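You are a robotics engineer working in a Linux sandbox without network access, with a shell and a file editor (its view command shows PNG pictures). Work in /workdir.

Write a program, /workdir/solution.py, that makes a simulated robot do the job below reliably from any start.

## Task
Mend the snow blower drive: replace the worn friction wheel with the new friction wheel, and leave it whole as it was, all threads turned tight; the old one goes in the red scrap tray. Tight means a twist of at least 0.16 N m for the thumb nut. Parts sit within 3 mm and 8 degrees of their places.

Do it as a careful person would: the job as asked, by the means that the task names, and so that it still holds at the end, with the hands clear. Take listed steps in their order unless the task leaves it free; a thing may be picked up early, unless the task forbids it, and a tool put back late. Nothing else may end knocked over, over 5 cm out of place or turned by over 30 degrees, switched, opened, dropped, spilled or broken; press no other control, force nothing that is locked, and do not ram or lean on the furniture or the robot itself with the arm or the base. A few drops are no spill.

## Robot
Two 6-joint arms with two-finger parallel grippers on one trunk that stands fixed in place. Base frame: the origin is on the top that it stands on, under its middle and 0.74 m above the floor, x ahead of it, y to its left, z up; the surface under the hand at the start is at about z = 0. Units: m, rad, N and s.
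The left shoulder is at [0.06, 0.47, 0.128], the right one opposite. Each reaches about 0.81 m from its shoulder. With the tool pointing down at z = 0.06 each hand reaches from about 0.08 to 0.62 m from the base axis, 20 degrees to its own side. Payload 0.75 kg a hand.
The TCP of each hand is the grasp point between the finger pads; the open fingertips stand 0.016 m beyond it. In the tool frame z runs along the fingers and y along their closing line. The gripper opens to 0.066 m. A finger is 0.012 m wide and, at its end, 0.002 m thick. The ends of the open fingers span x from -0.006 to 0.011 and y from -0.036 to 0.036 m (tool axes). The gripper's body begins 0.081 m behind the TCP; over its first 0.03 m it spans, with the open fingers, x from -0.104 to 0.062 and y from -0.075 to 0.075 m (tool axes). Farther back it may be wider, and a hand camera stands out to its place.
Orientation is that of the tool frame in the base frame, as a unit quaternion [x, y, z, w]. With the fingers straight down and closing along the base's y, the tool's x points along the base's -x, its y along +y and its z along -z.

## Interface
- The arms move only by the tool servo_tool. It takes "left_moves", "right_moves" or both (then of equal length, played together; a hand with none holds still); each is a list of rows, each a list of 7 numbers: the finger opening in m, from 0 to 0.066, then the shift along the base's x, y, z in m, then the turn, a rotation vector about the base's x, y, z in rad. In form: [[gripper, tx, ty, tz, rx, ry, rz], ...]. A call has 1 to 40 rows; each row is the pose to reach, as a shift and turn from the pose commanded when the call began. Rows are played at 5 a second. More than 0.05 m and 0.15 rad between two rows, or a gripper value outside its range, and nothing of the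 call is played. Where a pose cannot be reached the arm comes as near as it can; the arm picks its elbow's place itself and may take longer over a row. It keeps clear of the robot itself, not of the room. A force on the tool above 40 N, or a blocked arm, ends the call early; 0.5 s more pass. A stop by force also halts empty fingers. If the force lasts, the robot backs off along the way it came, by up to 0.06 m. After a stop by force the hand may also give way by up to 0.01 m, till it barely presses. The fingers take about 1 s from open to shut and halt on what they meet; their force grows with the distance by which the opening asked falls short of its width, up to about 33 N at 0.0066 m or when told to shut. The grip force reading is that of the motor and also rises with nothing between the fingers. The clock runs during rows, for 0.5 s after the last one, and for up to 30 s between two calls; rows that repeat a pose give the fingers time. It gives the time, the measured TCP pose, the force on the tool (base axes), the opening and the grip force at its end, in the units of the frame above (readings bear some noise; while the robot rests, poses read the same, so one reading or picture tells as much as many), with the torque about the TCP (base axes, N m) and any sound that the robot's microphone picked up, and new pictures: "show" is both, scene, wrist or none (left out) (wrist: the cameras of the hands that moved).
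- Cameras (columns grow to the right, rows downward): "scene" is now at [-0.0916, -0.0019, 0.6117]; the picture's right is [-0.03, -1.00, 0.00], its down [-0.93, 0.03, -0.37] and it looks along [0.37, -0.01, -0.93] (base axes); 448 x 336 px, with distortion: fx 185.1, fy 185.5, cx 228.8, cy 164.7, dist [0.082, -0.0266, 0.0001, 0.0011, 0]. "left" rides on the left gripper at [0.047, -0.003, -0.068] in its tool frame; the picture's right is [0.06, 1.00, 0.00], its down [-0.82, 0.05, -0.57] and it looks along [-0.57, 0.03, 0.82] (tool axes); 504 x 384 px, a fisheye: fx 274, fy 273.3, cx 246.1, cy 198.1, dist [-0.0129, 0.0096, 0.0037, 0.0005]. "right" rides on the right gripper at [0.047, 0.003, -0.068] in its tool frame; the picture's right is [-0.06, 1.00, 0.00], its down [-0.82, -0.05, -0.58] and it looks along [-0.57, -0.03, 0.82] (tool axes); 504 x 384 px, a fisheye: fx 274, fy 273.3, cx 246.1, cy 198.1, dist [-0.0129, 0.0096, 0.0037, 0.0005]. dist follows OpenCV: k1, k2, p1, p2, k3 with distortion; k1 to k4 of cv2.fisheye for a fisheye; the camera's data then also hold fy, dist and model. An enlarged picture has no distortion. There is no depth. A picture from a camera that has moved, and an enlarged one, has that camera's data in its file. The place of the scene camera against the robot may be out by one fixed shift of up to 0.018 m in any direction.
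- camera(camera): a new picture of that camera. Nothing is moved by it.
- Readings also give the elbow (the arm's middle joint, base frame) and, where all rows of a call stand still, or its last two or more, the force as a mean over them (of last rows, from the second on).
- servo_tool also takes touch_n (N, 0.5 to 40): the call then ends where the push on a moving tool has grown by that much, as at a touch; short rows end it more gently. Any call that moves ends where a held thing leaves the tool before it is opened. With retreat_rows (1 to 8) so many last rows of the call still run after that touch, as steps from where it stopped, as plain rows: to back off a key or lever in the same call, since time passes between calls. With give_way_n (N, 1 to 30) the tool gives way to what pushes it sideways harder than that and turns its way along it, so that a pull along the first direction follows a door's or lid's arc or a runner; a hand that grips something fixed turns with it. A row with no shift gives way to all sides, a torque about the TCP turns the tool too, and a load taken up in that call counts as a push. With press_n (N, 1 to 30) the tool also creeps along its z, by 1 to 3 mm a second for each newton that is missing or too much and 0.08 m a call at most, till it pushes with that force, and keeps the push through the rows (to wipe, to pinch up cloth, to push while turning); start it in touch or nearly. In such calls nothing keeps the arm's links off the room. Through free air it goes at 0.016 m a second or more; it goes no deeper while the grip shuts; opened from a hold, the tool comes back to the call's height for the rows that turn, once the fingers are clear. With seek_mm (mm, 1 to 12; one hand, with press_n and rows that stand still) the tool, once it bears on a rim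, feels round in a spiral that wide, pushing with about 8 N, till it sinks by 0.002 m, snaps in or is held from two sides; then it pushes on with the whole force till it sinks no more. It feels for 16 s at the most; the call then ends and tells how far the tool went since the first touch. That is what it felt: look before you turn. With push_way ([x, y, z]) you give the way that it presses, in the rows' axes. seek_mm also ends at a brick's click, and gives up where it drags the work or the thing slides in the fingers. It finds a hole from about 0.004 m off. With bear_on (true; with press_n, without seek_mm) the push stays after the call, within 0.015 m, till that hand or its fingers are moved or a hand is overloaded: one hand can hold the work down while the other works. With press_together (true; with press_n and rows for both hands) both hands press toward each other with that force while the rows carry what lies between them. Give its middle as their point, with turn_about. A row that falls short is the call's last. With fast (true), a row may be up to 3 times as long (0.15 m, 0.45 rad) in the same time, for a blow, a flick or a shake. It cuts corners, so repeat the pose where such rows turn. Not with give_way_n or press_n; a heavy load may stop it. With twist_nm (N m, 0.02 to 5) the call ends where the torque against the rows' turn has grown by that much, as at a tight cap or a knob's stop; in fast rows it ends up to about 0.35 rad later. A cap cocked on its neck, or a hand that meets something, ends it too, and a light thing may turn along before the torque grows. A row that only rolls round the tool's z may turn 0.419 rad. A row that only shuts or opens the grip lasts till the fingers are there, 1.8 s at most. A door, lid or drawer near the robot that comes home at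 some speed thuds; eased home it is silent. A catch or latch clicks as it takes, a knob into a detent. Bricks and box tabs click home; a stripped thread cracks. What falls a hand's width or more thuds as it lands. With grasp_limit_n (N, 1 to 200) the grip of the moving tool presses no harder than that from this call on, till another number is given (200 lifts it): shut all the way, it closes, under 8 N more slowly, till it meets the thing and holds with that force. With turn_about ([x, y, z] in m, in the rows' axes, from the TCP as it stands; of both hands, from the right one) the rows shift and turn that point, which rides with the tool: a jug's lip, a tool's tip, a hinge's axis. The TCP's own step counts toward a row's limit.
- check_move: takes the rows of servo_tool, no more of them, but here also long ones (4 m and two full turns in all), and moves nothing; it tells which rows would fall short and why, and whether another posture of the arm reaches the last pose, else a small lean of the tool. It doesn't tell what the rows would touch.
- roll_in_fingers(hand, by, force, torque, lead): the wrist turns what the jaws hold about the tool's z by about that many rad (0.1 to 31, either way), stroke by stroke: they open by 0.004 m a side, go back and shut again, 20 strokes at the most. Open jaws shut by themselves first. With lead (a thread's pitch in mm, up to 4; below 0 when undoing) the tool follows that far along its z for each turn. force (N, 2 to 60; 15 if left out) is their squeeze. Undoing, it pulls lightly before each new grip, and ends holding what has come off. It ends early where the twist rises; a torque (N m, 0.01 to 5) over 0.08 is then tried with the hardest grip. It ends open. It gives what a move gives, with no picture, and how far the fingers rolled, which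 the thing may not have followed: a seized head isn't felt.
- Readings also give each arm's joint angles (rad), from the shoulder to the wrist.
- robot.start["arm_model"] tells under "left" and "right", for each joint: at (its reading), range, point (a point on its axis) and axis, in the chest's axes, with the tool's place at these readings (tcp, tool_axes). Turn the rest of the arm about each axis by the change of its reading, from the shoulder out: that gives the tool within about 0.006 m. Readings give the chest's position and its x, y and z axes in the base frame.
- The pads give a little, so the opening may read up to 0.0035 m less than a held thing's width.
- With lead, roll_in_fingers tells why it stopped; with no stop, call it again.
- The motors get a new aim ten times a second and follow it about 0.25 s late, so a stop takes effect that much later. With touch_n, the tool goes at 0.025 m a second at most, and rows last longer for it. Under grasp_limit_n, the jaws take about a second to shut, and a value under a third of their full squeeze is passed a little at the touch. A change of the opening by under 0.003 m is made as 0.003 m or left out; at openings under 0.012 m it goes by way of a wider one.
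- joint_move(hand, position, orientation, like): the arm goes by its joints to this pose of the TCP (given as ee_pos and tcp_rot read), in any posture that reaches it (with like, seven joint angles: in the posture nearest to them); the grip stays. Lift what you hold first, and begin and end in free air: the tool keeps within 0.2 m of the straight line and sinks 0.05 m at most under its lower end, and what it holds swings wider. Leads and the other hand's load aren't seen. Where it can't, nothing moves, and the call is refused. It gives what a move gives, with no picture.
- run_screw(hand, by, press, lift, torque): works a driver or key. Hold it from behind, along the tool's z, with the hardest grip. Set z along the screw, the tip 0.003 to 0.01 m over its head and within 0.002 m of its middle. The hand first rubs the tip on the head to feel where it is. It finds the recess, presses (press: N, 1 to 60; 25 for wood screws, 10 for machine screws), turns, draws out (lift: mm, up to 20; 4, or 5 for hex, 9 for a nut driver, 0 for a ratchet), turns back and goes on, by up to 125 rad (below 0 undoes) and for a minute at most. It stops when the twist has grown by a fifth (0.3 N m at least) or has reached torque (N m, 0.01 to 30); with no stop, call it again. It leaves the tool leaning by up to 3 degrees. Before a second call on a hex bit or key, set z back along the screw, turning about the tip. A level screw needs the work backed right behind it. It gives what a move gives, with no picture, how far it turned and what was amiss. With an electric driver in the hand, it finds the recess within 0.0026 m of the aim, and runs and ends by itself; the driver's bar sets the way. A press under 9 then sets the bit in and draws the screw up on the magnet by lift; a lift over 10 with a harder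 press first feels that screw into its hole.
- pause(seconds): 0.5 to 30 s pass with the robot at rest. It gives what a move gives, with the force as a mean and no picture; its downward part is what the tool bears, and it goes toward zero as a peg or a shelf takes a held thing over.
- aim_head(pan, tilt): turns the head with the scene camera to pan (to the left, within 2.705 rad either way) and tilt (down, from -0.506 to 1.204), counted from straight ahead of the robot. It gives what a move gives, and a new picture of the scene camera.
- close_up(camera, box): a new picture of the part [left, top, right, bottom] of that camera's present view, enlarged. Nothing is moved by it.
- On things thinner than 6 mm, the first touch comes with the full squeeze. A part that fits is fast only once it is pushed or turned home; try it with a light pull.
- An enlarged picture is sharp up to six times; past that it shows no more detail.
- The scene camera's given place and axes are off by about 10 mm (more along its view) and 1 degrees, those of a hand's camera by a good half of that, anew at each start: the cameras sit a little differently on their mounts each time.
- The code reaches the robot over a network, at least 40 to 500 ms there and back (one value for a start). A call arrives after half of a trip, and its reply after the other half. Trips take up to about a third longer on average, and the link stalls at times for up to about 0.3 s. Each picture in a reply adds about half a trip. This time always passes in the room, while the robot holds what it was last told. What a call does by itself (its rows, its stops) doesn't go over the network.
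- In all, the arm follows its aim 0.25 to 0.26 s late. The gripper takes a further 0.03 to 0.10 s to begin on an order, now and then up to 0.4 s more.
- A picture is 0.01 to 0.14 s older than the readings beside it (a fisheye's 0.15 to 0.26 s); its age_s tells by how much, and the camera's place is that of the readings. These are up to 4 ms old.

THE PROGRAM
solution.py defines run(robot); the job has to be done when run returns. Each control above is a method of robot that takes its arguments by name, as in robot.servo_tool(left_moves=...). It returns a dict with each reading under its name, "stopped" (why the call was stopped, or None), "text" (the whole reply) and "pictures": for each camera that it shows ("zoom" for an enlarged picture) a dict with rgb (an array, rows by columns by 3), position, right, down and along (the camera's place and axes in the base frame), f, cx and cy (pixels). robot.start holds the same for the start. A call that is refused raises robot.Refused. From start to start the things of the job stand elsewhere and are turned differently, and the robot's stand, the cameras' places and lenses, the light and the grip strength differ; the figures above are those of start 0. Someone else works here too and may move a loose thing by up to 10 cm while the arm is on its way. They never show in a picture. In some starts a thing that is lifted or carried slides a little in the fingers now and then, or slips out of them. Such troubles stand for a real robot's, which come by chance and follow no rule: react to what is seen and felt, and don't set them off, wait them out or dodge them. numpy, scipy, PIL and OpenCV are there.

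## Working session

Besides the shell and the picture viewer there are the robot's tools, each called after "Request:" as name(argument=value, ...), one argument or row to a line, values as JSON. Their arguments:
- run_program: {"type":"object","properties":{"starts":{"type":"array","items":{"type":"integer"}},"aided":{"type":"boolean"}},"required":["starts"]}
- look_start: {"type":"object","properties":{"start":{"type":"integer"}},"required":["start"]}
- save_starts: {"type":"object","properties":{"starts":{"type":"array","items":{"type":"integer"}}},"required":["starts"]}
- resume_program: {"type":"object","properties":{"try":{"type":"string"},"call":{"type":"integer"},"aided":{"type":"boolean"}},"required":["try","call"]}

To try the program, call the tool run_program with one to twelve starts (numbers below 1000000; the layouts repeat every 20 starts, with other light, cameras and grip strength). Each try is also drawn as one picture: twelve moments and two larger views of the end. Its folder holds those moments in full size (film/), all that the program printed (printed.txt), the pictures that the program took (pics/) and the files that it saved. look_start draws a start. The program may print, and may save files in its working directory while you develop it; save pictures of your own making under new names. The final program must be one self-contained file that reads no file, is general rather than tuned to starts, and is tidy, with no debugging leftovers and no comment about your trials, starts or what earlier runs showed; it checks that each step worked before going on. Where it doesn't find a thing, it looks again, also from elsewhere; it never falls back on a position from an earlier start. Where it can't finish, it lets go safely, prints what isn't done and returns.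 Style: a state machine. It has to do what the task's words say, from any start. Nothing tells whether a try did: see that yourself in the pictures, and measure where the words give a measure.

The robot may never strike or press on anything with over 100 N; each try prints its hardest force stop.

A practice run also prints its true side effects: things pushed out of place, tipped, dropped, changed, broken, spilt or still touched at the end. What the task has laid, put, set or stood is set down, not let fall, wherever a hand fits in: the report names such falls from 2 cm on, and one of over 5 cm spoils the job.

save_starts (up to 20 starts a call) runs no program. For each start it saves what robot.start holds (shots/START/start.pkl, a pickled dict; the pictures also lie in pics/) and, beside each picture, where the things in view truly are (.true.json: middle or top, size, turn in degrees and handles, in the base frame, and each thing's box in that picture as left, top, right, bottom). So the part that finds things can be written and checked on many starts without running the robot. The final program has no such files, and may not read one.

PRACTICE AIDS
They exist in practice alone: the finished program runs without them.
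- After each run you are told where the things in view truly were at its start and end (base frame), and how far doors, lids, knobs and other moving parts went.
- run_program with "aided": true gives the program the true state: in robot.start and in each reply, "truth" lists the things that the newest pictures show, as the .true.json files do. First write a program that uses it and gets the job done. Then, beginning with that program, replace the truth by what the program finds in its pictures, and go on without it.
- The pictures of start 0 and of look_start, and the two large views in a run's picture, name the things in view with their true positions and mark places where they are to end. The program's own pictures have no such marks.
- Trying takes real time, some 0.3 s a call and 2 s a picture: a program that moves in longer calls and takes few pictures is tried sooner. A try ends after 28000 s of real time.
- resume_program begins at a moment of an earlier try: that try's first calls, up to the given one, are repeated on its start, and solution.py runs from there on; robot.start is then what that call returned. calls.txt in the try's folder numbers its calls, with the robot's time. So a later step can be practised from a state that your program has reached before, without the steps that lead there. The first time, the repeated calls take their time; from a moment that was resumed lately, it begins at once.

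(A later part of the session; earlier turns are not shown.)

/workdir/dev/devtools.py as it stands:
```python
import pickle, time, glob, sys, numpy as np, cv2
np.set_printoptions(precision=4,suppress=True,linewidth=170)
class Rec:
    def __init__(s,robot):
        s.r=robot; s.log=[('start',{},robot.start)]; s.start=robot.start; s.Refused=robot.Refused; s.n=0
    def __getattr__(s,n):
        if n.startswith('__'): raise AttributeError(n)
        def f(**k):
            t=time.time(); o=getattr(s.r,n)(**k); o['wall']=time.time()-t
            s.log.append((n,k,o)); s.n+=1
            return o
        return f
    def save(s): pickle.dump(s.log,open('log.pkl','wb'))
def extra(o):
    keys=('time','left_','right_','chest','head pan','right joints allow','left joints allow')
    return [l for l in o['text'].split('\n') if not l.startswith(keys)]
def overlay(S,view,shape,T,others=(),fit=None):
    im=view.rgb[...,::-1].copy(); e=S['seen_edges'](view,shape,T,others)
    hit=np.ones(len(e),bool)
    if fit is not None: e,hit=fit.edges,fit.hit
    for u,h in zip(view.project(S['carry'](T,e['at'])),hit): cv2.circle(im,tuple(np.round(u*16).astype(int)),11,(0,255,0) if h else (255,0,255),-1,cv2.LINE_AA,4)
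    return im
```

View /workdir/pics/m.png

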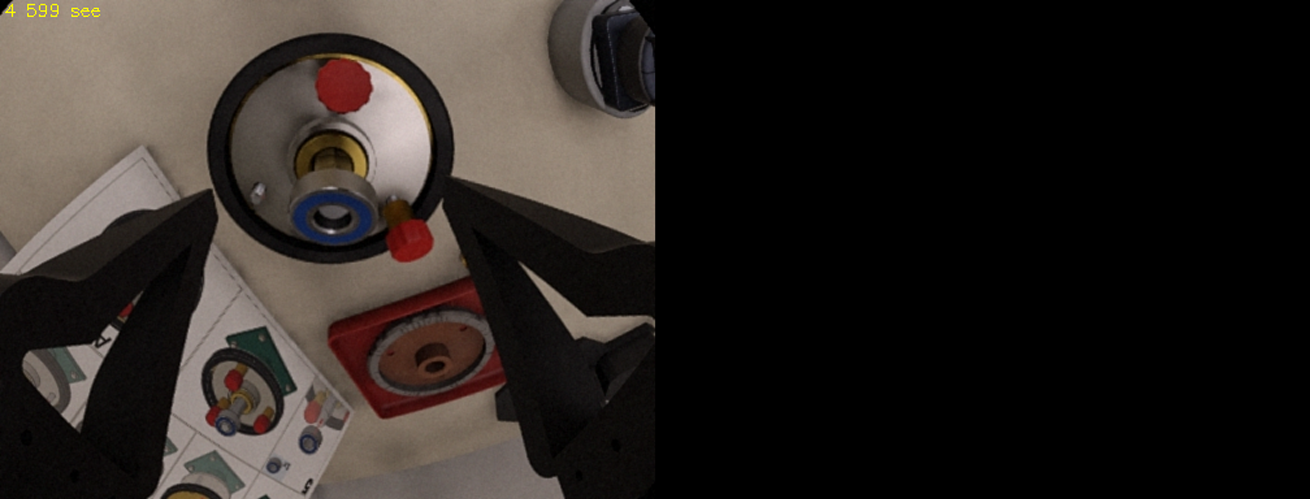

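```bash
cd /workdir/dev; ls -la; wc -l p*.py dev_tail.py; cat build.sh; cat p1_vision.py
```

```text
total 320
drwxr-xr-x 3 agent agent  4096 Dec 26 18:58 .
drwxr-xr-x 8 agent agent  4096 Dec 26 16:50 ..
drwxr-xr-x 2 agent agent  4096 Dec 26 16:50 __pycache__
-rw-r--r-- 1 agent agent  1112 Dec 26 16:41 a1.py
-rw-r--r-- 1 agent agent   483 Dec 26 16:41 a2.py
-rw-r--r-- 1 agent agent   561 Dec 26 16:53 a3.py
-rw-r--r-- 1 agent agent  1101 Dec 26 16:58 a4.py
-rw-r--r-- 1 agent agent  2169 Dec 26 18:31 ba.py
-rw-r--r-- 1 agent agent  1654 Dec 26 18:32 ba2.py
-rwxr-xr-x 1 agent agent   277 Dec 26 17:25 build.sh
-rw-r--r-- 1 agent agent   533 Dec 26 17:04 crop.py
-rw-r--r-- 1 agent agent  6930 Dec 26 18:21 dev_tail.py
-rw-r--r-- 1 agent agent  1120 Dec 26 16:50 devtools.py
-rw-r--r-- 1 agent agent  4179 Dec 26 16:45 fing.py
-rw-r--r-- 1 agent agent  1574 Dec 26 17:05 g2.py
-rw-r--r-- 1 agent agent  1424 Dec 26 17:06 g3.py
-rw-r--r-- 1 agent agent  4993 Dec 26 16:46 geo.py
-rw-r--r-- 1 agent agent  1758 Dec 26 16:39 h.py
-rw-r--r-- 1 agent agent  1412 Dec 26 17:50 je.py
-rw-r--r-- 1 agent agent  1001 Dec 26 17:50 jr.py
-rw-r--r-- 1 agent agent  2023 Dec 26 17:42 lib.py
-rw-r--r-- 1 agent agent  6773 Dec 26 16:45 mounts.pkl
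-rw-r--r-- 1 agent agent   853 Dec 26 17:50 mv.py
-rw-r--r-- 1 agent agent  6767 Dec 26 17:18 old_p3_hand.py
-rw-r--r-- 1 agent agent 10524 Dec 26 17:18 old_p4_job.py
-rw-r--r-- 1 agent agent 15598 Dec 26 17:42 p1_vision.py
-rw-r--r-- 1 agent agent  4114 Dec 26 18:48 p2_parts.py
-rw-r--r-- 1 agent agent 16687 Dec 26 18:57 p3_hand.py
-rw-r--r-- 1 agent agent 17826 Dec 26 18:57 p4_bench.py
-rw-r--r-- 1 agent agent 19901 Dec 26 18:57 p5_job.py
-rw-r--r-- 1 agent agent  1507 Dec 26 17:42 resid.py
-rw-r--r-- 1 agent agent  1407 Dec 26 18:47 room.py
-rw-r--r-- 1 agent agent     7 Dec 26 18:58 seed.py
-rw-r--r-- 1 agent agent   432 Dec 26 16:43 show.py
-rw-r--r-- 1 agent agent   673 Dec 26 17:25 sv.py
-rw-r--r-- 1 agent agent   681 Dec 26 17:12 t1.py
-rw-r--r-- 1 agent agent   604 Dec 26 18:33 t10.py
-rw-r--r-- 1 agent agent  1154 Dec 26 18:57 t11.py
-rw-r--r-- 1 agent agent   687 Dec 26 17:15 t2.py
-rw-r--r-- 1 agent agent   784 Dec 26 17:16 t3.py
-rw-r--r-- 1 agent agent  2018 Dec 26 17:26 t4.py
-rw-r--r-- 1 agent agent  1418 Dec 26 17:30 t5.py
-rw-r--r-- 1 agent agent   560 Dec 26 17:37 t6.py
-rw-r--r-- 1 agent agent   484 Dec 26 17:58 t7.py
-rw-r--r-- 1 agent agent   732 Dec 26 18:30 t8.py
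-rw-r--r-- 1 agent agent   822 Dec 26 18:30 t9.py
-rw-r--r-- 1 agent agent  5457 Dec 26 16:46 v.py
-rw-r--r-- 1 agent agent  2890 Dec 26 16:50 x1.py
-rw-r--r-- 1 agent agent  1609 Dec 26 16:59 x2.py
-rw-r--r-- 1 agent agent  1549 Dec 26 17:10 x3.py
-rw-r--r-- 1 agent agent   835 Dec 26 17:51 x4.py
-rw-r--r-- 1 agent agent   987 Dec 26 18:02 x5.py
-rw-r--r-- 1 agent agent  2057 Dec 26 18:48 x6.py
-rw-r--r-- 1 agent agent   844 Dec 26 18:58 x7.py
-rw-r--r-- 1 agent agent  4607 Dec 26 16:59 xbase.py
  364 p1_vision.py
   68 p2_parts.py
  359 p3_hand.py
  352 p4_bench.py
  461 p5_job.py
   93 dev_tail.py
 1697 total
#!/bin/bash
# build.sh [resume tuple] [extra files]
cd /workdir/dev; R=${1:-None}; shift
(cat p1_vision.py p2_parts.py p3_hand.py p4_bench.py p5_job.py dev_tail.py "$@"; echo "RESUME = $R"; echo "VERBOSE = ${VERBOSE:-0}") > ../solution.py; python3 -m py_compile ../solution.py
from collections import Counter
from enum import Enum

import cv2
import numpy as np
from scipy.spatial.transform import Rotation

MM = 1e-3
DEG = np.pi / 180
UP = np.array([0.0, 0.0, 1.0])


# ---------------------------------------------------------------- rigid motions

def pose(rot=None, at=(0, 0, 0)):
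    T = np.eye(4)
    if rot is not None:
        T[:3, :3] = rot
    T[:3, 3] = at
    return T


def inverse(T):
    return pose(T[:3, :3].T, -T[:3, :3].T @ T[:3, 3])


def turn(vector):
    return Rotation.from_rotvec(vector).as_matrix()


def rotvec(T):
    return Rotation.from_matrix(T[:3, :3]).as_rotvec()


def carry(T, points):
    return np.asarray(points, float) @ T[:3, :3].T + T[:3, 3]


def motion(x):
    return pose(turn(x[3:]), x[:3])


def flat(at, yaw=0.0):
    return pose(turn(UP * yaw), at)


def yaw_of(T):
    return np.arctan2(T[1, 0], T[0, 0])


def tilt_of(T):
    return np.arccos(np.clip(T[2, 2], -1, 1))


def moved(T, shift):
    return pose(T[:3, :3], T[:3, 3] + shift)


def difference(A, B):
    """The shift and the turn (base axes) that take pose B to pose A."""
    return np.r_[A[:3, 3] - B[:3, 3], rotvec(A[:3, :3] @ B[:3, :3].T)]


def displaced(T, x):
    return pose(turn(x[3:]) @ T[:3, :3], T[:3, 3] + x[:3])


def wrap(angle, period=2 * np.pi):
    return (angle + period / 2) % period - period / 2


def norm(v):
    return np.linalg.norm(v, axis=-1)


def unit(v):
    return v / (norm(v)[..., None] + 1e-12)


# ---------------------------------------------------------------- pictures

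class View:
    """A picture with its camera. `place` is the camera's pose in the base frame."""

    def __init__(self, picture):
        self.rgb = picture['rgb']
        axes = np.array([picture['right'], picture['down'], picture['along']], float).T
        self.place = pose(Rotation.from_matrix(axes).as_matrix(), picture['position'])
        self.f = np.array([picture['f'], picture.get('fy', picture['f'])])
        self.c = np.array([picture['cx'], picture['cy']])
        self.model = picture.get('model')
        self.dist = np.array(picture.get('dist', np.zeros(5)), float)
        self.fingers = None
        self.cues = {}

    def pixels(self, points):
        """Projects points given in the camera's frame."""
        xy, z, k = points[..., :2], points[..., 2:], self.dist
        if self.model == 'fisheye':
            r = norm(xy)[..., None] + 1e-12
            a = np.arctan2(r, z)
            b = a * a
            q = xy / r * a * (1 + b * (k[0] + b * (k[1] + b * (k[2] + b * k[3]))))
        else:
            q = xy / np.maximum(z, 1e-4)
            if self.model:
                b = np.minimum((q * q).sum(-1, keepdims=True), 2.5)
                q = q * (1 + b * (k[0] + b * k[1]) + 2 * (q @ k[[3, 2]])[..., None]) + b * k[[3, 2]]
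        return q * self.f + self.c

    def rays(self, uv):
        """Directions, in the base frame, in which these pixels look."""
        uv = np.asarray(uv, float).reshape(-1, 1, 2)
        K = np.array([[self.f[0], 0, self.c[0]], [0, self.f[1], self.c[1]], [0, 0, 1]])
        if self.model == 'fisheye':
            q = cv2.fisheye.undistortPoints(uv, K, self.dist[:4])
        else:
            q = cv2.undistortPoints(uv, K, self.dist)
        return unit(np.c_[q.reshape(-1, 2), np.ones(len(q))]) @ self.place[:3, :3].T

    def project(self, points):
        return self.pixels(carry(inverse(self.place), points))

    def on_level(self, uv, z):
        d, eye = self.rays(uv), self.place[:3, 3]
        return eye + d * ((z - eye[2]) / np.minimum(d[:, 2], -1e-3))[:, None]

    def shows(self, points):
        """Which points (base frame) lie inside the picture and not behind the hand's own fingers."""
        local = carry(inverse(self.place), points)
        uv = self.pixels(local)
        size = np.array(self.rgb.shape[1::-1])
        seen = (local[..., 2] > 0.01) & (uv > 4).all(-1) & (uv < size - 5).all(-1)
        if self.fingers is not None:
            for planes in self.fingers:
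                seen &= (unit(local) @ planes.T < -0.012).any(-1)
        return seen

    def cue(self, name):
        """The picture as one number a pixel: how light, red, blue or golden it is."""
        if name not in self.cues:
            r, g, b = cv2.split(cv2.GaussianBlur(self.rgb.astype(np.float32), (0, 0), 0.7))
            around = cv2.GaussianBlur(r + g + b + 90, (0, 0), 6 if self.model == 'fisheye' else 1)
            self.cues[name] = {'light': lambda: np.sqrt((r + g + b) / 3 + 4) / 6,
                               'red': lambda: 2.5 * (r - g) / around,
                               'blue': lambda: 2.5 * (b - r) / around,
                               'gold': lambda: 3.5 * (g - b) / around}[name]()
        return self.cues[name]

    def sample(self, name, uv):
        uv = uv.astype(np.float32)
        return cv2.remap(self.cue(name), uv[..., 0], uv[..., 1], cv2.INTER_LINEAR,
                         borderMode=cv2.BORDER_REPLICATE)


CUES = ('light', 'red', 'blue', 'gold')
EDGE = np.dtype([('at', float, 3), ('along', float, 3), ('out', float, 3), ('cue', int), ('sign', int),
                 ('rank', int), ('side', int), ('tag', 'U8')])
NEAR, FAR = 1, -1


def edge(at, along, out, cue, sign, rank=0, side=0, tag=''):
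    """Points of an outline. sign is +1 where the cue falls outward, -1 where it rises, 0 for either.
    Rank 0 is used to find a thing, higher ranks only to refine; some edges show only on one side."""
    e = np.zeros(len(at), EDGE)
    e['at'], e['along'], e['out'] = at, along, out
    e['cue'], e['sign'], e['rank'], e['side'], e['tag'] = CUES.index(cue), sign, rank, side, tag
    return e


def ring(radius, z, cue, sign, rank=0, side=0, at=(0, 0), tag=''):
    """A level circle; lengths in mm."""
    a = np.linspace(0, 2 * np.pi, int(np.clip(3 * radius, 24, 120)), endpoint=False)
    out = np.c_[np.cos(a), np.sin(a), 0 * a]
    return edge((np.r_[at, z] + radius * out) * MM, np.cross(UP, out), out, cue, sign, rank, side, tag)


def line(a, b, out, count, cue, sign, rank=0, side=0, tag=''):
    """A straight edge; lengths in mm."""
    a, b = np.array(a, float), np.array(b, float)
    share = (np.arange(count)[:, None] + 1) / (count + 1)
    return edge((a + (b - a) * share) * MM, unit(b - a), out, cue, sign, rank, side, tag)


class Shape:
    """What can be seen of a thing: its edges, the upright tubes (x, y, bore, radius, foot, top; mm)
    that make up its body, and the posts (x, y, radius, foot, top, cue, sign, rank) whose sides show."""

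    def __init__(self, edges=(), tubes=(), posts=()):
        self.edges = np.concatenate([np.zeros(0, EDGE), *edges])
        self.tubes, self.posts = list(tubes), list(posts)

    def __add__(self, other):
        return Shape([self.edges, other.edges], self.tubes + other.tubes, self.posts + other.posts)

    def shifted(self, x, y, z):
        edges = self.edges.copy()
        edges['at'] += np.array([x, y, z]) * MM
        return Shape([edges], [(a + x, b + y, c, d, e + z, f + z) for a, b, c, d, e, f in self.tubes],
                     [(a + x, b + y, c, d + z, e + z, *rest) for a, b, c, d, e, *rest in self.posts])

    def without(self, *tags):
        return Shape([self.edges[~np.isin(self.edges['tag'], tags)]], self.tubes, self.posts)

    def hides(self, points, eye):
        """Which points the body hides from the eye (all in the shape's frame)."""
        hidden = np.zeros(len(points), bool)
        d = eye - points
        rise = np.where(np.abs(d[:, 2]) < 1e-9, 1e-9, d[:, 2])
        skin = 0.2 * MM
        for x, y, bore, radius, foot, top in np.reshape(self.tubes, (-1, 6)) * MM:
            ends = (np.array([[foot + skin], [top - skin]]) - points[:, 2]) / rise
            t0, t1 = np.clip(np.sort(ends, axis=0), 0, 1)
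            q = points[:, :2] - (x, y)
            nearest = np.clip(-(q * d[:, :2]).sum(1) / (norm(d[:, :2]) ** 2 + 1e-12), t0, t1)
            r0, r1, least = (norm(q + d[:, :2] * t[:, None]) for t in (t0, t1, nearest))
            hidden |= (t1 > t0) & (least < radius - skin) & (np.maximum(r0, r1) > (bore + skin) * (bore > 0))
        return hidden

    def outline(self, eye):
        """The edges that can be seen from the eye (in the shape's frame)."""
        edges = [self.edges]
        for x, y, radius, foot, top, cue, sign, rank in self.posts:
            to_eye = eye[:2] / MM - (x, y)
            if norm(to_eye) > 1.5 * radius:
                for side in (-1, 1):
                    a = np.arctan2(to_eye[1], to_eye[0]) + side * np.arccos(radius / norm(to_eye))
                    out = np.array([np.cos(a), np.sin(a), 0])
                    edges.append(line((x, y, foot) + radius * out, (x, y, top) + radius * out, out,
                                      int(np.clip(top - foot, 4, 20) // 1.5), cue, sign, rank, tag='post'))
        e = np.concatenate(edges)
        e = e[e['side'] * ((eye - e['at']) * e['out']).sum(1) >= 0]
        return e[~self.hides(e['at'], eye)]


def seen_edges(view, shape, T, others=()):
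    """The edges of a shape at pose T that the picture should show; `others` are (shape, pose) in the way."""
    eye = view.place[:3, 3]
    e = shape.outline(carry(inverse(T), eye))
    points = carry(T, e['at'])
    keep = view.shows(points)
    for other, place in others:
        keep &= ~other.hides(carry(inverse(place), points), carry(inverse(place), eye))
    return e[keep]


def measure(view, e, T, reach):
    """Looks across each expected edge for the real one; gives its pixel, the normal and whether it was found."""
    uv = view.project(carry(T, e['at']))
    along = unit(view.project(carry(T, e['at'] + 1e-4 * e['along'])) - uv)
    normal = along[:, ::-1] * (1, -1)
    normal *= np.sign(((view.project(carry(T, e['at'] + 1e-4 * e['out'])) - uv) * normal).sum(1))[:, None]
    t = np.arange(-int(2 * reach) - 3, int(2 * reach) + 4) / 2
    profile = np.zeros((len(e), len(t)))
    for cue in np.unique(e['cue']):
        k = e['cue'] == cue
        profile[k] = view.sample(CUES[cue], uv[k, None] + normal[k, None] * t[:, None])
    step, t = (profile[:, :-4] - profile[:, 4:]) / 2, t[2:-2]
    step = np.where(e['sign'][:, None] == 0, np.abs(step), step * e['sign'][:, None])
    peak = (step[:, 1:-1] >= step[:, :-2]) & (step[:, 1:-1] >= step[:, 2:])
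    best = np.argmax((step * (1 - 0.4 * (t / reach) ** 2))[:, 1:-1] * peak, axis=1) + 1
    a, b, c = (step[np.arange(len(e)), best + i] for i in (-1, 0, 1))
    found = (b > 0.02) & (b >= a) & (b >= c)
    offset = t[best] + 0.25 * (a - c) / np.minimum(a - 2 * b + c, -1e-6)
    return uv + normal * (offset * found)[:, None], normal, found


class Fit:
    """Moves a shape from a guessed pose until its edges lie on those in one or more pictures.

    `spread` is how far the guess may be off: shifts and turns in the frame `pivot`.
    `slack` is how far (m) an edge may lie from its guessed place."""

    def __init__(self, views, shapes, guess, spread, pivot=None, slack=0.006, others=()):
        views, shapes = (x if isinstance(x, list) else [x] for x in (views, shapes))
        pivot = guess if pivot is None else pivot
        self.place = lambda x: pivot @ motion(x) @ inverse(pivot) @ guess
        prior = np.diag(1 / np.square(spread))
        x = np.zeros(6)
        centre = carry(guess, shapes[0].edges['at'].mean(0))
        zoom = views[0].f[0] / norm(centre - views[0].place[:3, 3])
        finest = max(2.0, 0.0009 * zoom)
        reaches = [max(3.0, slack * zoom)]
        while reaches[-1] > finest:
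            reaches.append(max(finest, reaches[-1] * 0.62))
        for reach in reaches + [finest]:
            rank = 0 if reach > 3.5 * finest else 1 if reach > 1.5 * finest else 2
            sets = []
            for view, shape in zip(views, shapes):
                e = seen_edges(view, shape, self.place(x), others)
                e = e[e['rank'] <= rank]
                if len(e):
                    sets.append((view, e, *measure(view, e, self.place(x), reach)))
            if not sets:
                break
            found = np.concatenate([s[4] for s in sets])
            for scale in np.array([0.6, 0.3, 0.22]) * reach:
                r = self.misses(sets, x)
                J = np.array([self.misses(sets, x + h) - r for h in 1e-6 * np.eye(6)]).T * 1e6
                weighted = J.T * found / (scale ** 2 + r ** 2) / 4
                x = x - np.linalg.solve(weighted @ J + prior, weighted @ r + prior @ x)
        self.x, self.pose = x, self.place(x)
        self.edges, self.hit, self.doubt = np.zeros(0, EDGE), np.zeros(0, bool), np.array(spread)
        if sets:
            self.edges = np.concatenate([s[1] for s in sets])
            self.hit = found & (np.abs(self.misses(sets, x)) < 0.75 * finest)
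            self.doubt = np.sqrt(np.diag(np.linalg.inv(weighted @ J + prior)))

    def misses(self, sets, x):
        T = self.place(x)
        return np.concatenate([((view.project(carry(T, e['at'])) - uv) * normal).sum(1)
                               for view, e, uv, normal, _ in sets])

    def share(self, tag=None, least=12):
        """The share of the main edges, or of those with a tag, that were found where they belong."""
        k = self.edges['rank'] == 0 if tag is None else self.edges['tag'] == tag
        return self.hit[k].sum() / max(k.sum(), least)


def contrast(view, e, points, width):
    """For each row of points (base frame) of the edges e, from -1 to 1: how well the picture bears them out."""
    inner, outer = (view.project(points + s * width * e['out']) for s in (-1, 1))
    seen = view.shows(points)
    score = np.zeros(points.shape[:-1])
    for cue in np.unique(e['cue']):
        k = e['cue'] == cue
        score[:, k] = view.sample(CUES[cue], inner[:, k]) - view.sample(CUES[cue], outer[:, k])
    score = np.where(e['sign'] == 0, np.abs(score) * 2, score * e['sign'])
    return (np.clip(score / 0.3, -1, 1) * seen).sum(1) / np.maximum(seen.sum(1), 0.6 * len(e))


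def search(view, shape, guess, span, step, yaws=(0.0,), count=3):
    """Tries a shape at level shifts (and yaws) from a guessed pose; gives the best (score, pose) pairs."""
    ticks = np.arange(-span, span + step / 2, step)
    shifts = np.stack(np.meshgrid(ticks, ticks, [0.0]), -1).reshape(-1, 3)
    shifts = shifts[norm(shifts) <= span + step]
    found = []
    for yaw in yaws:
        T = guess @ flat((0, 0, 0), yaw)
        e = shape.outline(carry(inverse(T), view.place[:3, 3]))
        e = e[e['rank'] == 0]
        e = e[::len(e) // 70 + 1]
        e['out'] = e['out'] @ T[:3, :3].T
        points = carry(T, e['at'])
        scores = np.concatenate([contrast(view, e, points + part[:, None], 0.8 * step)
                                 for part in np.array_split(shifts, len(shifts) // 3000 + 1)])
        found += [(scores[i], moved(T, shifts[i])) for i in np.argsort(-scores)[:40 * count]]
    best = []
    for score, T in sorted(found, key=lambda f: -f[0]):
        if len(best) < count and all(norm((T - other)[:3, 3]) > 4 * step for _, other in best):
            best.append((score, T))
    return best


def turn_to_holes(view, shape, T):
    """The pose T of a disc with three holes, turned so that they lie where the picture shows them."""
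    holes = shape.edges[shape.edges['tag'] == 'hole']
    turned = [T @ flat((0, 0, 0), yaw) for yaw in np.arange(-60, 60, 1.5) * DEG]
    scores = []
    for place in turned:
        e = holes.copy()
        e['out'] = e['out'] @ place[:3, :3].T
        scores.append(contrast(view, e, carry(place, e['at'])[None], 1.2 * MM)[0])
    return turned[np.argmax(scores)]
```

```bash
cd /workdir/dev; cat p2_parts.py; cat p3_hand.py
```

```text
# ---------------------------------------------------------------- the parts (mm, each from its own underside)

THIRD = 2 * np.pi / 3
STUDS = [(50 * np.cos(k * THIRD), 50 * np.sin(k * THIRD)) for k in range(3)]


def wheel_body(inside):
    return [(0, 0, 11.5, 20, 0, 24), (0, 0, 11.5, inside + 0.4, 0, 3), (0, 0, inside, 73, 0, 13.5)]


BEARING = Shape([ring(16.95, 12, 'blue', 1, tag='bearing'), ring(12.0, 12, 'blue', -1, 1, tag='bearing'),
                 ring(20, 11.5, 'light', 0, 2, FAR)], [(0, 0, 8.7, 19.8, 0, 12)])
NUT = Shape([ring(12.85, 31.6, 'red', 1, 0, FAR, tag='nut'), ring(12.85, 19.9, 'red', 1, tag='nut'),
             ring(8, 0.3, 'gold', 1, 1, NEAR, tag='foot')],
            [(0, 0, 0, 12.85, 19.9, 32), (0, 0, 0, 8, 0, 20)],
            [(0, 0, 13, 20, 31, 'red', 1, 1), (0, 0, 8, 0, 20, 'gold', 1, 1)])
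PLATE = Shape([ring(61.5, 3, 'light', 0, tag='plate'), ring(25.6, 15.5, 'light', 0, 2),
               ring(21.3, 15.5, 'light', 0, 2),
               *(ring(4.6, 3, 'light', 0, 1, at=at, tag='hole') for at in STUDS)],
              [(0, 0, 21, 61.5, 0, 3), (0, 0, 21, 25.6, 0, 15.5)])
WORN = Shape([ring(63.6, 3, 'red', 1, tag='worn'), ring(63.5, 13.4, 'red', 1, 0, NEAR, tag='worn'),
              ring(63.4, 13.4, 'light', -1, 2, FAR), ring(73.9, 13.4, 'light', 0, 2, FAR),
              ring(20, 23.3, 'light', 0, 2, tag='hub'), ring(11.8, 23.3, 'light', 0, 2, tag='hub')], wheel_body(63.6))
NEW = Shape([ring(64, 3, 'gold', 1, tag='new'), ring(64, 13.4, 'gold', 1, 0, NEAR, tag='new'),
             ring(75.2, 10.9, 'light', -1, 0, FAR, tag='tyre'), ring(75.4, 2, 'light', -1, 0, NEAR, tag='tyre'),
             ring(19.75, 23.6, 'light', 0, 2, tag='hub'), ring(12.5, 23.8, 'light', 0, 2, tag='hub'),
             *(ring(4.45, 2.3, 'gold', -1, 1, at=at, tag='hole') for at in STUDS)], wheel_body(64))
PLATE_ON_WORN = Shape([ring(61.5, 3, 'light', 1, tag='plate'), ring(25.6, 15.5, 'light', 0, 2)], PLATE.tubes)
PLATE_ON_NEW = Shape([ring(63.8, 0, 'light', 1, 2, tag='plate'), ring(64, 10.4, 'light', 1, 2, NEAR, tag='plate'),
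                      ring(61.4, 2.9, 'gold', -1, 2, tag='rim'), ring(25.6, 15.5, 'light', 0, 2, tag='collar'),
                      ring(19.8, 20.2, 'gold', 1, 1, FAR, tag='hub')], PLATE.tubes)
SHAFT = Shape([ring(6.95, 119.3, 'light', 0, 2, tag='shaft'),
               *(ring(3, 69.6, 'light', 0, 2, at=at, tag='stud') for at in STUDS)],
              [(0, 0, 0, 8.5, 50, 118), (0, 0, 0, 10.5, 50, 105), (0, 0, 0, 59.6, 44, 50)])
FLANGE = Shape([ring(59.6, 50, 'light', 0, tag='flange')])
SIDES = [np.array(v) for v in ((1, 0, 0), (0, 1, 0), (-1, 0, 0), (0, -1, 0))]
TRAY = Shape([line(95 * (out - along) + z * UP, 95 * (out + along) + z * UP, out, 24, 'red', 1, side=side)
              for out, along in zip(SIDES, SIDES[1:] + SIDES[:1]) for z, side in ((25, FAR), (1, NEAR))])

FINGER_TIP = [(9.1, 1.6, 15.2), (9.1, 0, 15.2), (-0.5, 0, 14.9)]
FINGER_SIDES = [((16.25, 16.85, -20), FINGER_TIP[0]), (FINGER_TIP[1], FINGER_TIP[2]),
                (FINGER_TIP[2], (-22.4, 6.05, -45))]
FINGER_INSIDE = np.array([3, 12, -15])


def finger_sides(width):
    """For each finger, the straight edges (tool frame, mm) of its outline in the hand's camera, and a point in it."""
    for side in (-1, 1):
        def put(p):
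            return (np.array(p) + (0, width / MM / 2, 0)) * (1, side, 1)
        yield [(put(a), put(b)) for a, b in FINGER_SIDES], put(FINGER_INSIDE)


def finger_planes(width, mount):
    """For each finger, the inward normals (camera frame) of the planes that bound what it hides."""
    for sides, inside in finger_sides(width):
        normals = np.array([unit(np.cross(*carry(inverse(mount), np.array(s) * MM))) for s in sides])
        yield normals * np.sign(normals @ carry(inverse(mount), inside * MM))[:, None]


def finger_shape(width, mount):
    edges = []
    for (sides, _), planes in zip(finger_sides(width), finger_planes(width, mount)):
        for (a, b), inward, count in zip(sides, planes, (25, 6, 25)):
            edges.append(line(a, b, -mount[:3, :3] @ inward, count, 'light', -1))
    return Shape(edges)


# ---------------------------------------------------------------- an arm with its gripper and camera

OPEN = 0.066
PAD, TIP = np.array([0.0015, 0.0, 0.009]), np.array([0.004, 0.0, 0.0152])
WRIST, STRETCH, FOLD = 0.2, 0.595, 0.19
SWING_IN, SWING_OUT, ROLL = 1.315, 1.1, 2.88
JOINTS = [0, 1, 3, 4, 5, 6]
FRICTION_BAND = np.array([0.0045, 0.009, 0.007, 0.0025, 0.002, 0.003])
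CAMERA_MOUNT = {'left': pose(turn([-0.4895, -0.4618, 1.4596]), [0.0470, -0.0028, -0.0690]),
                'right': pose(turn([-0.4688, -0.4982, 1.5750]), [0.0471, 0.0028, -0.0686])}


class Trouble(Exception):
    """A step did not work."""


def pointing_down(heading, lean=0.0):
    """Tool axes with the camera looking toward `heading`; `lean` swings the fingers that way, too."""
    ch, sh, cl, sl = np.cos(heading), np.sin(heading), np.cos(lean), np.sin(lean)
    return np.array([[-ch * cl, -sh, ch * sl], [-sh * cl, ch, sh * sl], [-sl, 0, -cl]])


def heading_of(tool):
    return np.arctan2(-tool[0, 1], tool[1, 1])


def pads_at(point, axes):
    """The tool pose that has the middle of its finger pads at a point."""
    return pose(axes, point - axes @ PAD)


def apart(A, B):
    return norm(difference(A, B) * (1, 1, 1, 0.1, 0.1, 0.1))


class Link:
    """The robot, with its newest readings."""

    def __init__(self, robot):
        self.robot, self.last, self.heard = robot, dict(robot.start), ''

    def call(self, name, **arguments):
        try:
            reply = getattr(self.robot, name)(**arguments)
        except self.robot.Refused as refusal:
            raise Trouble(f'{name} was refused: {refusal}')
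        self.last.update(reply)
        self.heard += str(reply.get('heard') or '')
        return reply


class Hand:
    """Poses given to and by a hand are true ones: the motors' readings plus the error that its camera has seen."""

    def __init__(self, link, side):
        self.link, self.side = link, side
        model, chest = link.last['arm_model'][side], np.array(link.last['chest position'])
        self.zero = np.array(model['at'])[JOINTS]
        self.hinges = np.array(model['point'])[JOINTS] + chest
        self.axes = unit(np.array(model['axis'])[JOINTS])
        self.tool_at_zero = pose(Rotation.from_matrix(np.array(model['tool_axes']).T).as_matrix(),
                                 model['tcp'] + chest)
        self.shoulder = self.hinges[1]
        self.mount = CAMERA_MOUNT[side]
        self.error, self.known_errors = np.zeros(6), []
        self.friction, self.sag, self.axis = np.zeros(6), np.zeros(3), UP
        self.opening = OPEN
        self.held = None

    # readings

    def read(self, name):
        return np.array(self.link.last[f'{self.side}_{name}'])

    @property
    def joints(self):
        return self.read('joint angles')[JOINTS]

    @property
    def reading(self):
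        return pose(Rotation.from_quat(self.read('tcp_rot')).as_matrix(), self.read('ee_pos'))

    @property
    def tool(self):
        return displaced(self.reading, self.error)

    @property
    def height(self):
        return self.tool[2, 3]

    @property
    def underside(self):
        return (self.tool @ self.held.grasp)[2, 3]

    @property
    def twist(self):
        """The torque with which what is held resists a clockwise turn."""
        return -self.read('torque') @ self.reading[:3, 2]

    @property
    def width(self):
        return float(self.read('width'))

    # reach

    def azimuth(self, tool):
        wrist = carry(tool, (0, 0, -WRIST)) - self.shoulder
        return np.arctan2(wrist[1], wrist[0])

    def roll(self, tool):
        return wrap(heading_of(tool) - self.azimuth(tool))

    def spare(self, *tools):
        """How far (m) these tool poses lie inside the arm's reach."""
        margins = []
        for tool in tools:
            wrist = carry(tool, (0, 0, -WRIST)) - self.error[:3] - self.shoulder
            wrist += np.cross(self.error[3:], WRIST * tool[:3, 2])
            inward, radius = np.arctan2(wrist[1], wrist[0]) * -np.sign(self.shoulder[1]), norm(wrist[:2])
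            margins += [STRETCH - norm(wrist), radius - FOLD, norm(tool[:2, 3] - self.shoulder[:2]) - 0.85 * FOLD,
                        (SWING_IN - inward) * radius, (SWING_OUT + inward) * radius,
                        ROLL - abs(self.roll(tool) - self.error[5])]
        return min(margins)

    def eased(self, tool, about=None):
        """The tool pose, tilted as little as it takes about a point (the pads) to bring it into reach."""
        about = carry(tool, PAD) if about is None else about
        for angle in np.arange(0, 45) * DEG:
            tilts = [turn([angle * np.cos(a), angle * np.sin(a), 0]) for a in np.arange(0, 360, 15) * DEG]
            best = max((pose(tilt, about - tilt @ about) @ tool for tilt in tilts), key=self.spare)
            if self.spare(best) >= 0:
                return best
        raise Trouble(f'the {self.side} hand cannot reach {tool[:3, 3].round(2)}')

    def jacobian(self):
        T, axes, hinges = np.eye(4), [], []
        for axis, hinge, angle in zip(self.axes, self.hinges, self.joints - self.zero):
            axes.append(T[:3, :3] @ axis)
            hinges.append(carry(T, hinge))
            rot = turn(axis * angle)
            T = T @ pose(rot, hinge - rot @ hinge)
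        return np.vstack([np.cross(axes, (T @ self.tool_at_zero)[:3, 3] - hinges).T, np.transpose(axes)])

    # moving

    def servo(self, rows, **options):
        before = self.joints
        reply = self.link.call('servo_tool', **{f'{self.side}_moves': np.asarray(rows, float).tolist()}, **options)
        change = self.joints - before
        self.friction = np.where(np.abs(change) > 0.003, np.sign(change), self.friction)
        if self.held and (self.width < self.held.width - 0.005 or 'left the tool' in (reply['stopped'] or '')):
            part, self.held = self.held, None
            part.state, part.pose, part.seen, self.opening = 'lost', self.tool @ part.grasp, False, part.opening
            raise Trouble(f'the {part.name} slipped out of the fingers')
        return reply

    def path(self, target, step):
        """Shifts and turns that lead straight to a tool pose, with the wrist rolling the way it can."""
        start = self.reading
        goal = pose(turn(-self.error[3:]) @ target[:3, :3], target[:3, 3] - self.error[:3])
        swings = [rotvec(T[:3, :3] @ pointing_down(heading_of(T)).T) for T in (start, goal)]
        twist = self.roll(goal) - self.roll(start) + self.azimuth(goal) - self.azimuth(start)
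        shift = goal[:3, 3] - start[:3, 3]
        count = int(max(1, np.ceil(norm(shift) / step), np.ceil((abs(twist) + norm(swings[1] - swings[0])) / 0.135)))
        return [np.r_[shift * s, rotvec(turn(swings[0] * (1 - s) + swings[1] * s)
                                        @ pointing_down(heading_of(start) + twist * s) @ start[:3, :3].T)]
                for s in np.arange(1, count + 1) / count]

    def move(self, target, step=0.025, exact=False, **options):
        """Goes straight toward a tool pose. `exact` first takes up the joints' friction, for fine moves."""
        path, leg = self.path(target, step), max(int(0.1 / step), 4 if self.held else 8)
        for _ in range(len(path) // leg):
            if len(path) > leg + 2:
                reply = self.servo([[self.opening, *way] for way in path[:leg]], **options)
                if reply['stopped']:
                    return reply
                path = self.path(target, step)
        before, friction = self.joints, self.friction
        if exact:
            J = self.jacobian()
            wanted = np.linalg.solve(J.T @ J + 1e-6 * np.eye(6), J.T @ path[-1])
            extra = FRICTION_BAND * (np.sign(wanted) - friction) * np.clip(np.abs(wanted) / 0.0015 - 0.4, 0, 1)
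            path = [way + J @ extra * min(1, (k + 1) / 4) for k, way in enumerate(path + path[-1:] * 3)]
            path = path[:max(4, len(path) - 3)]
        reply = self.servo([[self.opening, *way] for way in (path + path[-1:])[:40]], **options)
        if exact:
            self.friction = np.clip(friction + (wanted + extra - (self.joints - before)) / FRICTION_BAND, -1, 1)
        return reply

    def go(self, target, near=0.003, step=0.025):
        """Moves to a tool pose and corrects until it is there, level errors counting most."""
        for _ in range(5):
            reply = self.move(target, step, exact=True)
            if reply['stopped']:
                raise Trouble(f'the {self.side} hand was stopped on its way: {reply["stopped"]}')
            miss = norm(difference(target, self.tool) * (1, 1, 0.5, 0.05, 0.05, 0.05))
            if miss < near:
                break
        note('go', self, target, _)
        if miss > near + 0.006:
            raise Trouble(f'the {self.side} hand does not get to {target[:3, 3].round(2)}')

    def rise(self, height, step=0.01):
        """Lifts the tool straight up to at least this height, as far as the arm reaches."""
        if self.height < height:
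            target = self.eased(moved(self.tool, UP * (height + 0.004 - self.height)))
            for _ in range(4):
                if self.height < height:
                    self.move(target, step, exact=True)

    def miss(self, target):
        """The level shift that brings the pads, or the underside of what they hold, over its place at a tool pose."""
        point = self.held.grasp[:3, 3] if self.held else PAD
        return (carry(target, point) - carry(self.tool, point)) * (1, 1, 0)

    def sink(self, target, depth, **options):
        """One step down, steering toward a tool pose. The wrist sticks and jumps in small moves, so it is left
        to run on the way it goes, and the shoulder alone steers sideways."""
        start, miss, friction = self.reading[:3, 3], self.miss(target), self.friction[0]
        sideways = np.cross(UP, start - self.hinges[0])
        swing = miss @ sideways / (sideways @ sideways)
        slack = FRICTION_BAND[0] * (np.sign(swing) - friction) * (abs(swing) > 0.0006)
        steer, count = np.r_[miss + slack * sideways, (swing + slack) * UP], int(np.clip(depth / 0.004 + 1, 3, 39))
        rows = [[self.opening, *steer * min(1, k / 2) - np.r_[UP, 0, 0, 0] * depth * min(1, k / count)]
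                for k in range(1, count + 2)]
        reply = self.servo(rows, **options)
        swung = (self.reading[:3, 3] - start) @ sideways / (sideways @ sideways)
        self.friction[0] = np.clip(friction + (swing + slack - swung) / FRICTION_BAND[0], -1, 1)
        return reply

    def approach(self, target):
        """Comes straight down to a tool pose in steps that grow shorter, without ever backing up."""
        for _ in range(12):
            left = self.height - target[2, 3]
            if left < 0.0015:
                break
            if self.sink(target, max(0.0025, 0.45 * left))['stopped']:
                raise Trouble(f'the {self.side} hand was stopped on its way down')
            note('approach', self, target)

    def lower(self, target, force=4.0):
        """Goes down toward a tool pose until the tool bears on something; gives whether it does."""
        for attempt in range(8):
            before = self.height
            if before < target[2, 3] + 0.002:
                return False
            self.sink(self.tool if attempt else target, max(0.005, before - target[2, 3]), touch_n=force)
            note('lower', self, target)
            if attempt and before - self.height < 0.0012:
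                break
        return True

    def wobble(self):
        """Bears down lightly and feels round in a small spiral, so that what is held slides off a chamfer."""
        down = [self.opening, 0, 0, -0.004, 0, 0, 0]
        spiral = [0.003 * min(1, k / 8) * np.exp(1j * k * np.pi / 4) for k in range(1, 17)]
        self.servo([down] * 2 + [[self.opening, at.real, at.imag, *down[3:]] for at in spiral] + [down] * 2)
        note('wobble', self.underside)

    def ease_off(self):
        """Takes back the aim until the tool barely presses."""
        for _ in range(4):
            push = self.read('wrist_force')[2]
            if push > 6:
                self.shift(UP * min(0.012, push / 2500))

    def shift(self, way, **options):
        return self.servo([[self.opening, *way, 0, 0, 0]] * 2, **options)

    def grip(self, opening, rest=2):
        self.opening = min(opening, OPEN)
        self.servo([[self.opening, 0, 0, 0, 0, 0, 0]] * rest)

    def spin(self, angle, first=(), step=0.4, same_axis=False, **options):
        """Plays the rows `first`, then rolls the wrist (anticlockwise from above)."""
        rows = [np.array(row, float) for row in first] or [np.r_[self.opening, np.zeros(6)]]
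        start, self.opening = rows[-1], rows[-1][0]
        if not same_axis:
            self.axis = turn(start[4:]) @ unit(self.sag - self.reading[:3, 2])
        for share in np.linspace(0, 1, int(abs(angle) / step) + 2)[1:]:
            rows.append(np.r_[start[:4], rotvec(turn(self.axis * angle * share) @ turn(start[4:]))])
        return self.servo(rows + rows[-1:], **options)

    def spin_true(self, angle):
        """Rolls the wrist in free air and learns from its wobble how far the tool hangs off its aim."""
        before = -self.reading[:3, 2]
        self.spin(angle)
        wobble = -self.reading[:3, 2] - before
        self.sag += np.linalg.lstsq(turn(before * angle) - np.eye(3), wobble, rcond=1e-3)[0]
        self.sag *= min(1, 0.05 / (norm(self.sag) + 1e-9))
        note('sag', self, wobble)

    def pull(self, force=8.0):
        """Tries what the fingers hold with a light pull; gives whether it came away."""
        start = self.height
        for _ in range(3):
            reply = self.servo([[self.opening, 0, 0, 0.004 * k, 0, 0, 0] for k in range(1, 6)], touch_n=force)
            note('pull', self, start)
            if self.height > start + 0.008 or reply['stopped'] and self.height < start + 0.0035:
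                break
        return self.height > start + 0.006

    def hold(self, part, place):
        """Takes in that the fingers have shut on a part, which centres it and squares it to their pads."""
        grasp = inverse(self.tool) @ place
        centre = carry(grasp, part.grip * UP)
        part.grasp = pose(turn((-grasp[1, 2], 0, 0)), centre * (1, 0, 1)) @ pose(None, -centre) @ grasp
        self.held, part.state = part, 'held'

    def putting(self, place, heading, period=None):
        """The tool pose that sets what is held upright at a place, turned by whole periods toward a heading."""
        yaw = wrap(heading - heading_of(place @ inverse(self.held.grasp)))
        yaw -= wrap(yaw, period) if period else 0
        return place @ flat((0, 0, 0), yaw) @ inverse(self.held.grasp)

    # seeing

    def look(self):
        view = View(self.link.call('camera', camera=self.side)['pictures'][self.side])
        view.reading = view.place @ inverse(CAMERA_MOUNT[self.side])
        view.reading[:3, 3] = self.reading[:3, 3]
        view.tool = displaced(view.reading, self.error)
        view.place = view.tool @ self.mount
        view.fingers = list(finger_planes(self.width, self.mount))
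        return view

    def calibrate(self):
        """Finds how the camera sits on the hand from the outline of the fingers at two openings."""
        views, shapes = [], []
        for opening in (0.03, OPEN):
            self.grip(opening, rest=4)
            view = self.look()
            view.place, view.fingers = self.mount, None
            views.append(view)
            shapes.append(finger_shape(self.width, self.mount))
        fit = Fit(views, shapes, np.eye(4), [0.004, 0.004, 0.007, 0.008, 0.008, 0.008], self.mount, slack=0.011)
        if fit.share() > 0.6:
            self.mount = inverse(fit.pose) @ self.mount
        return fit.share() > 0.6

    def correct(self, view, seen, true):
        """Takes in that a thing which truly has one pose was seen at another."""
        tool = true @ inverse(seen) @ view.tool
        self.error = difference(tool, view.reading)
        view.tool, view.place = tool, tool @ self.mount

    def remember(self):
        self.known_errors.insert(0, (self.tool, self.error))

    def recall(self, target):
        """Takes up the error that was measured nearest to a tool pose, turned with the shoulder."""
        if self.known_errors:
            tool, error = min(self.known_errors, key=lambda known: apart(target, known[0]))
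            self.error = (error.reshape(2, 3) @ turn(UP * (self.azimuth(tool) - self.azimuth(target)))).ravel()

    def knows(self, target):
        return any(apart(target, tool) < 0.03 for tool, _ in self.known_errors)
```

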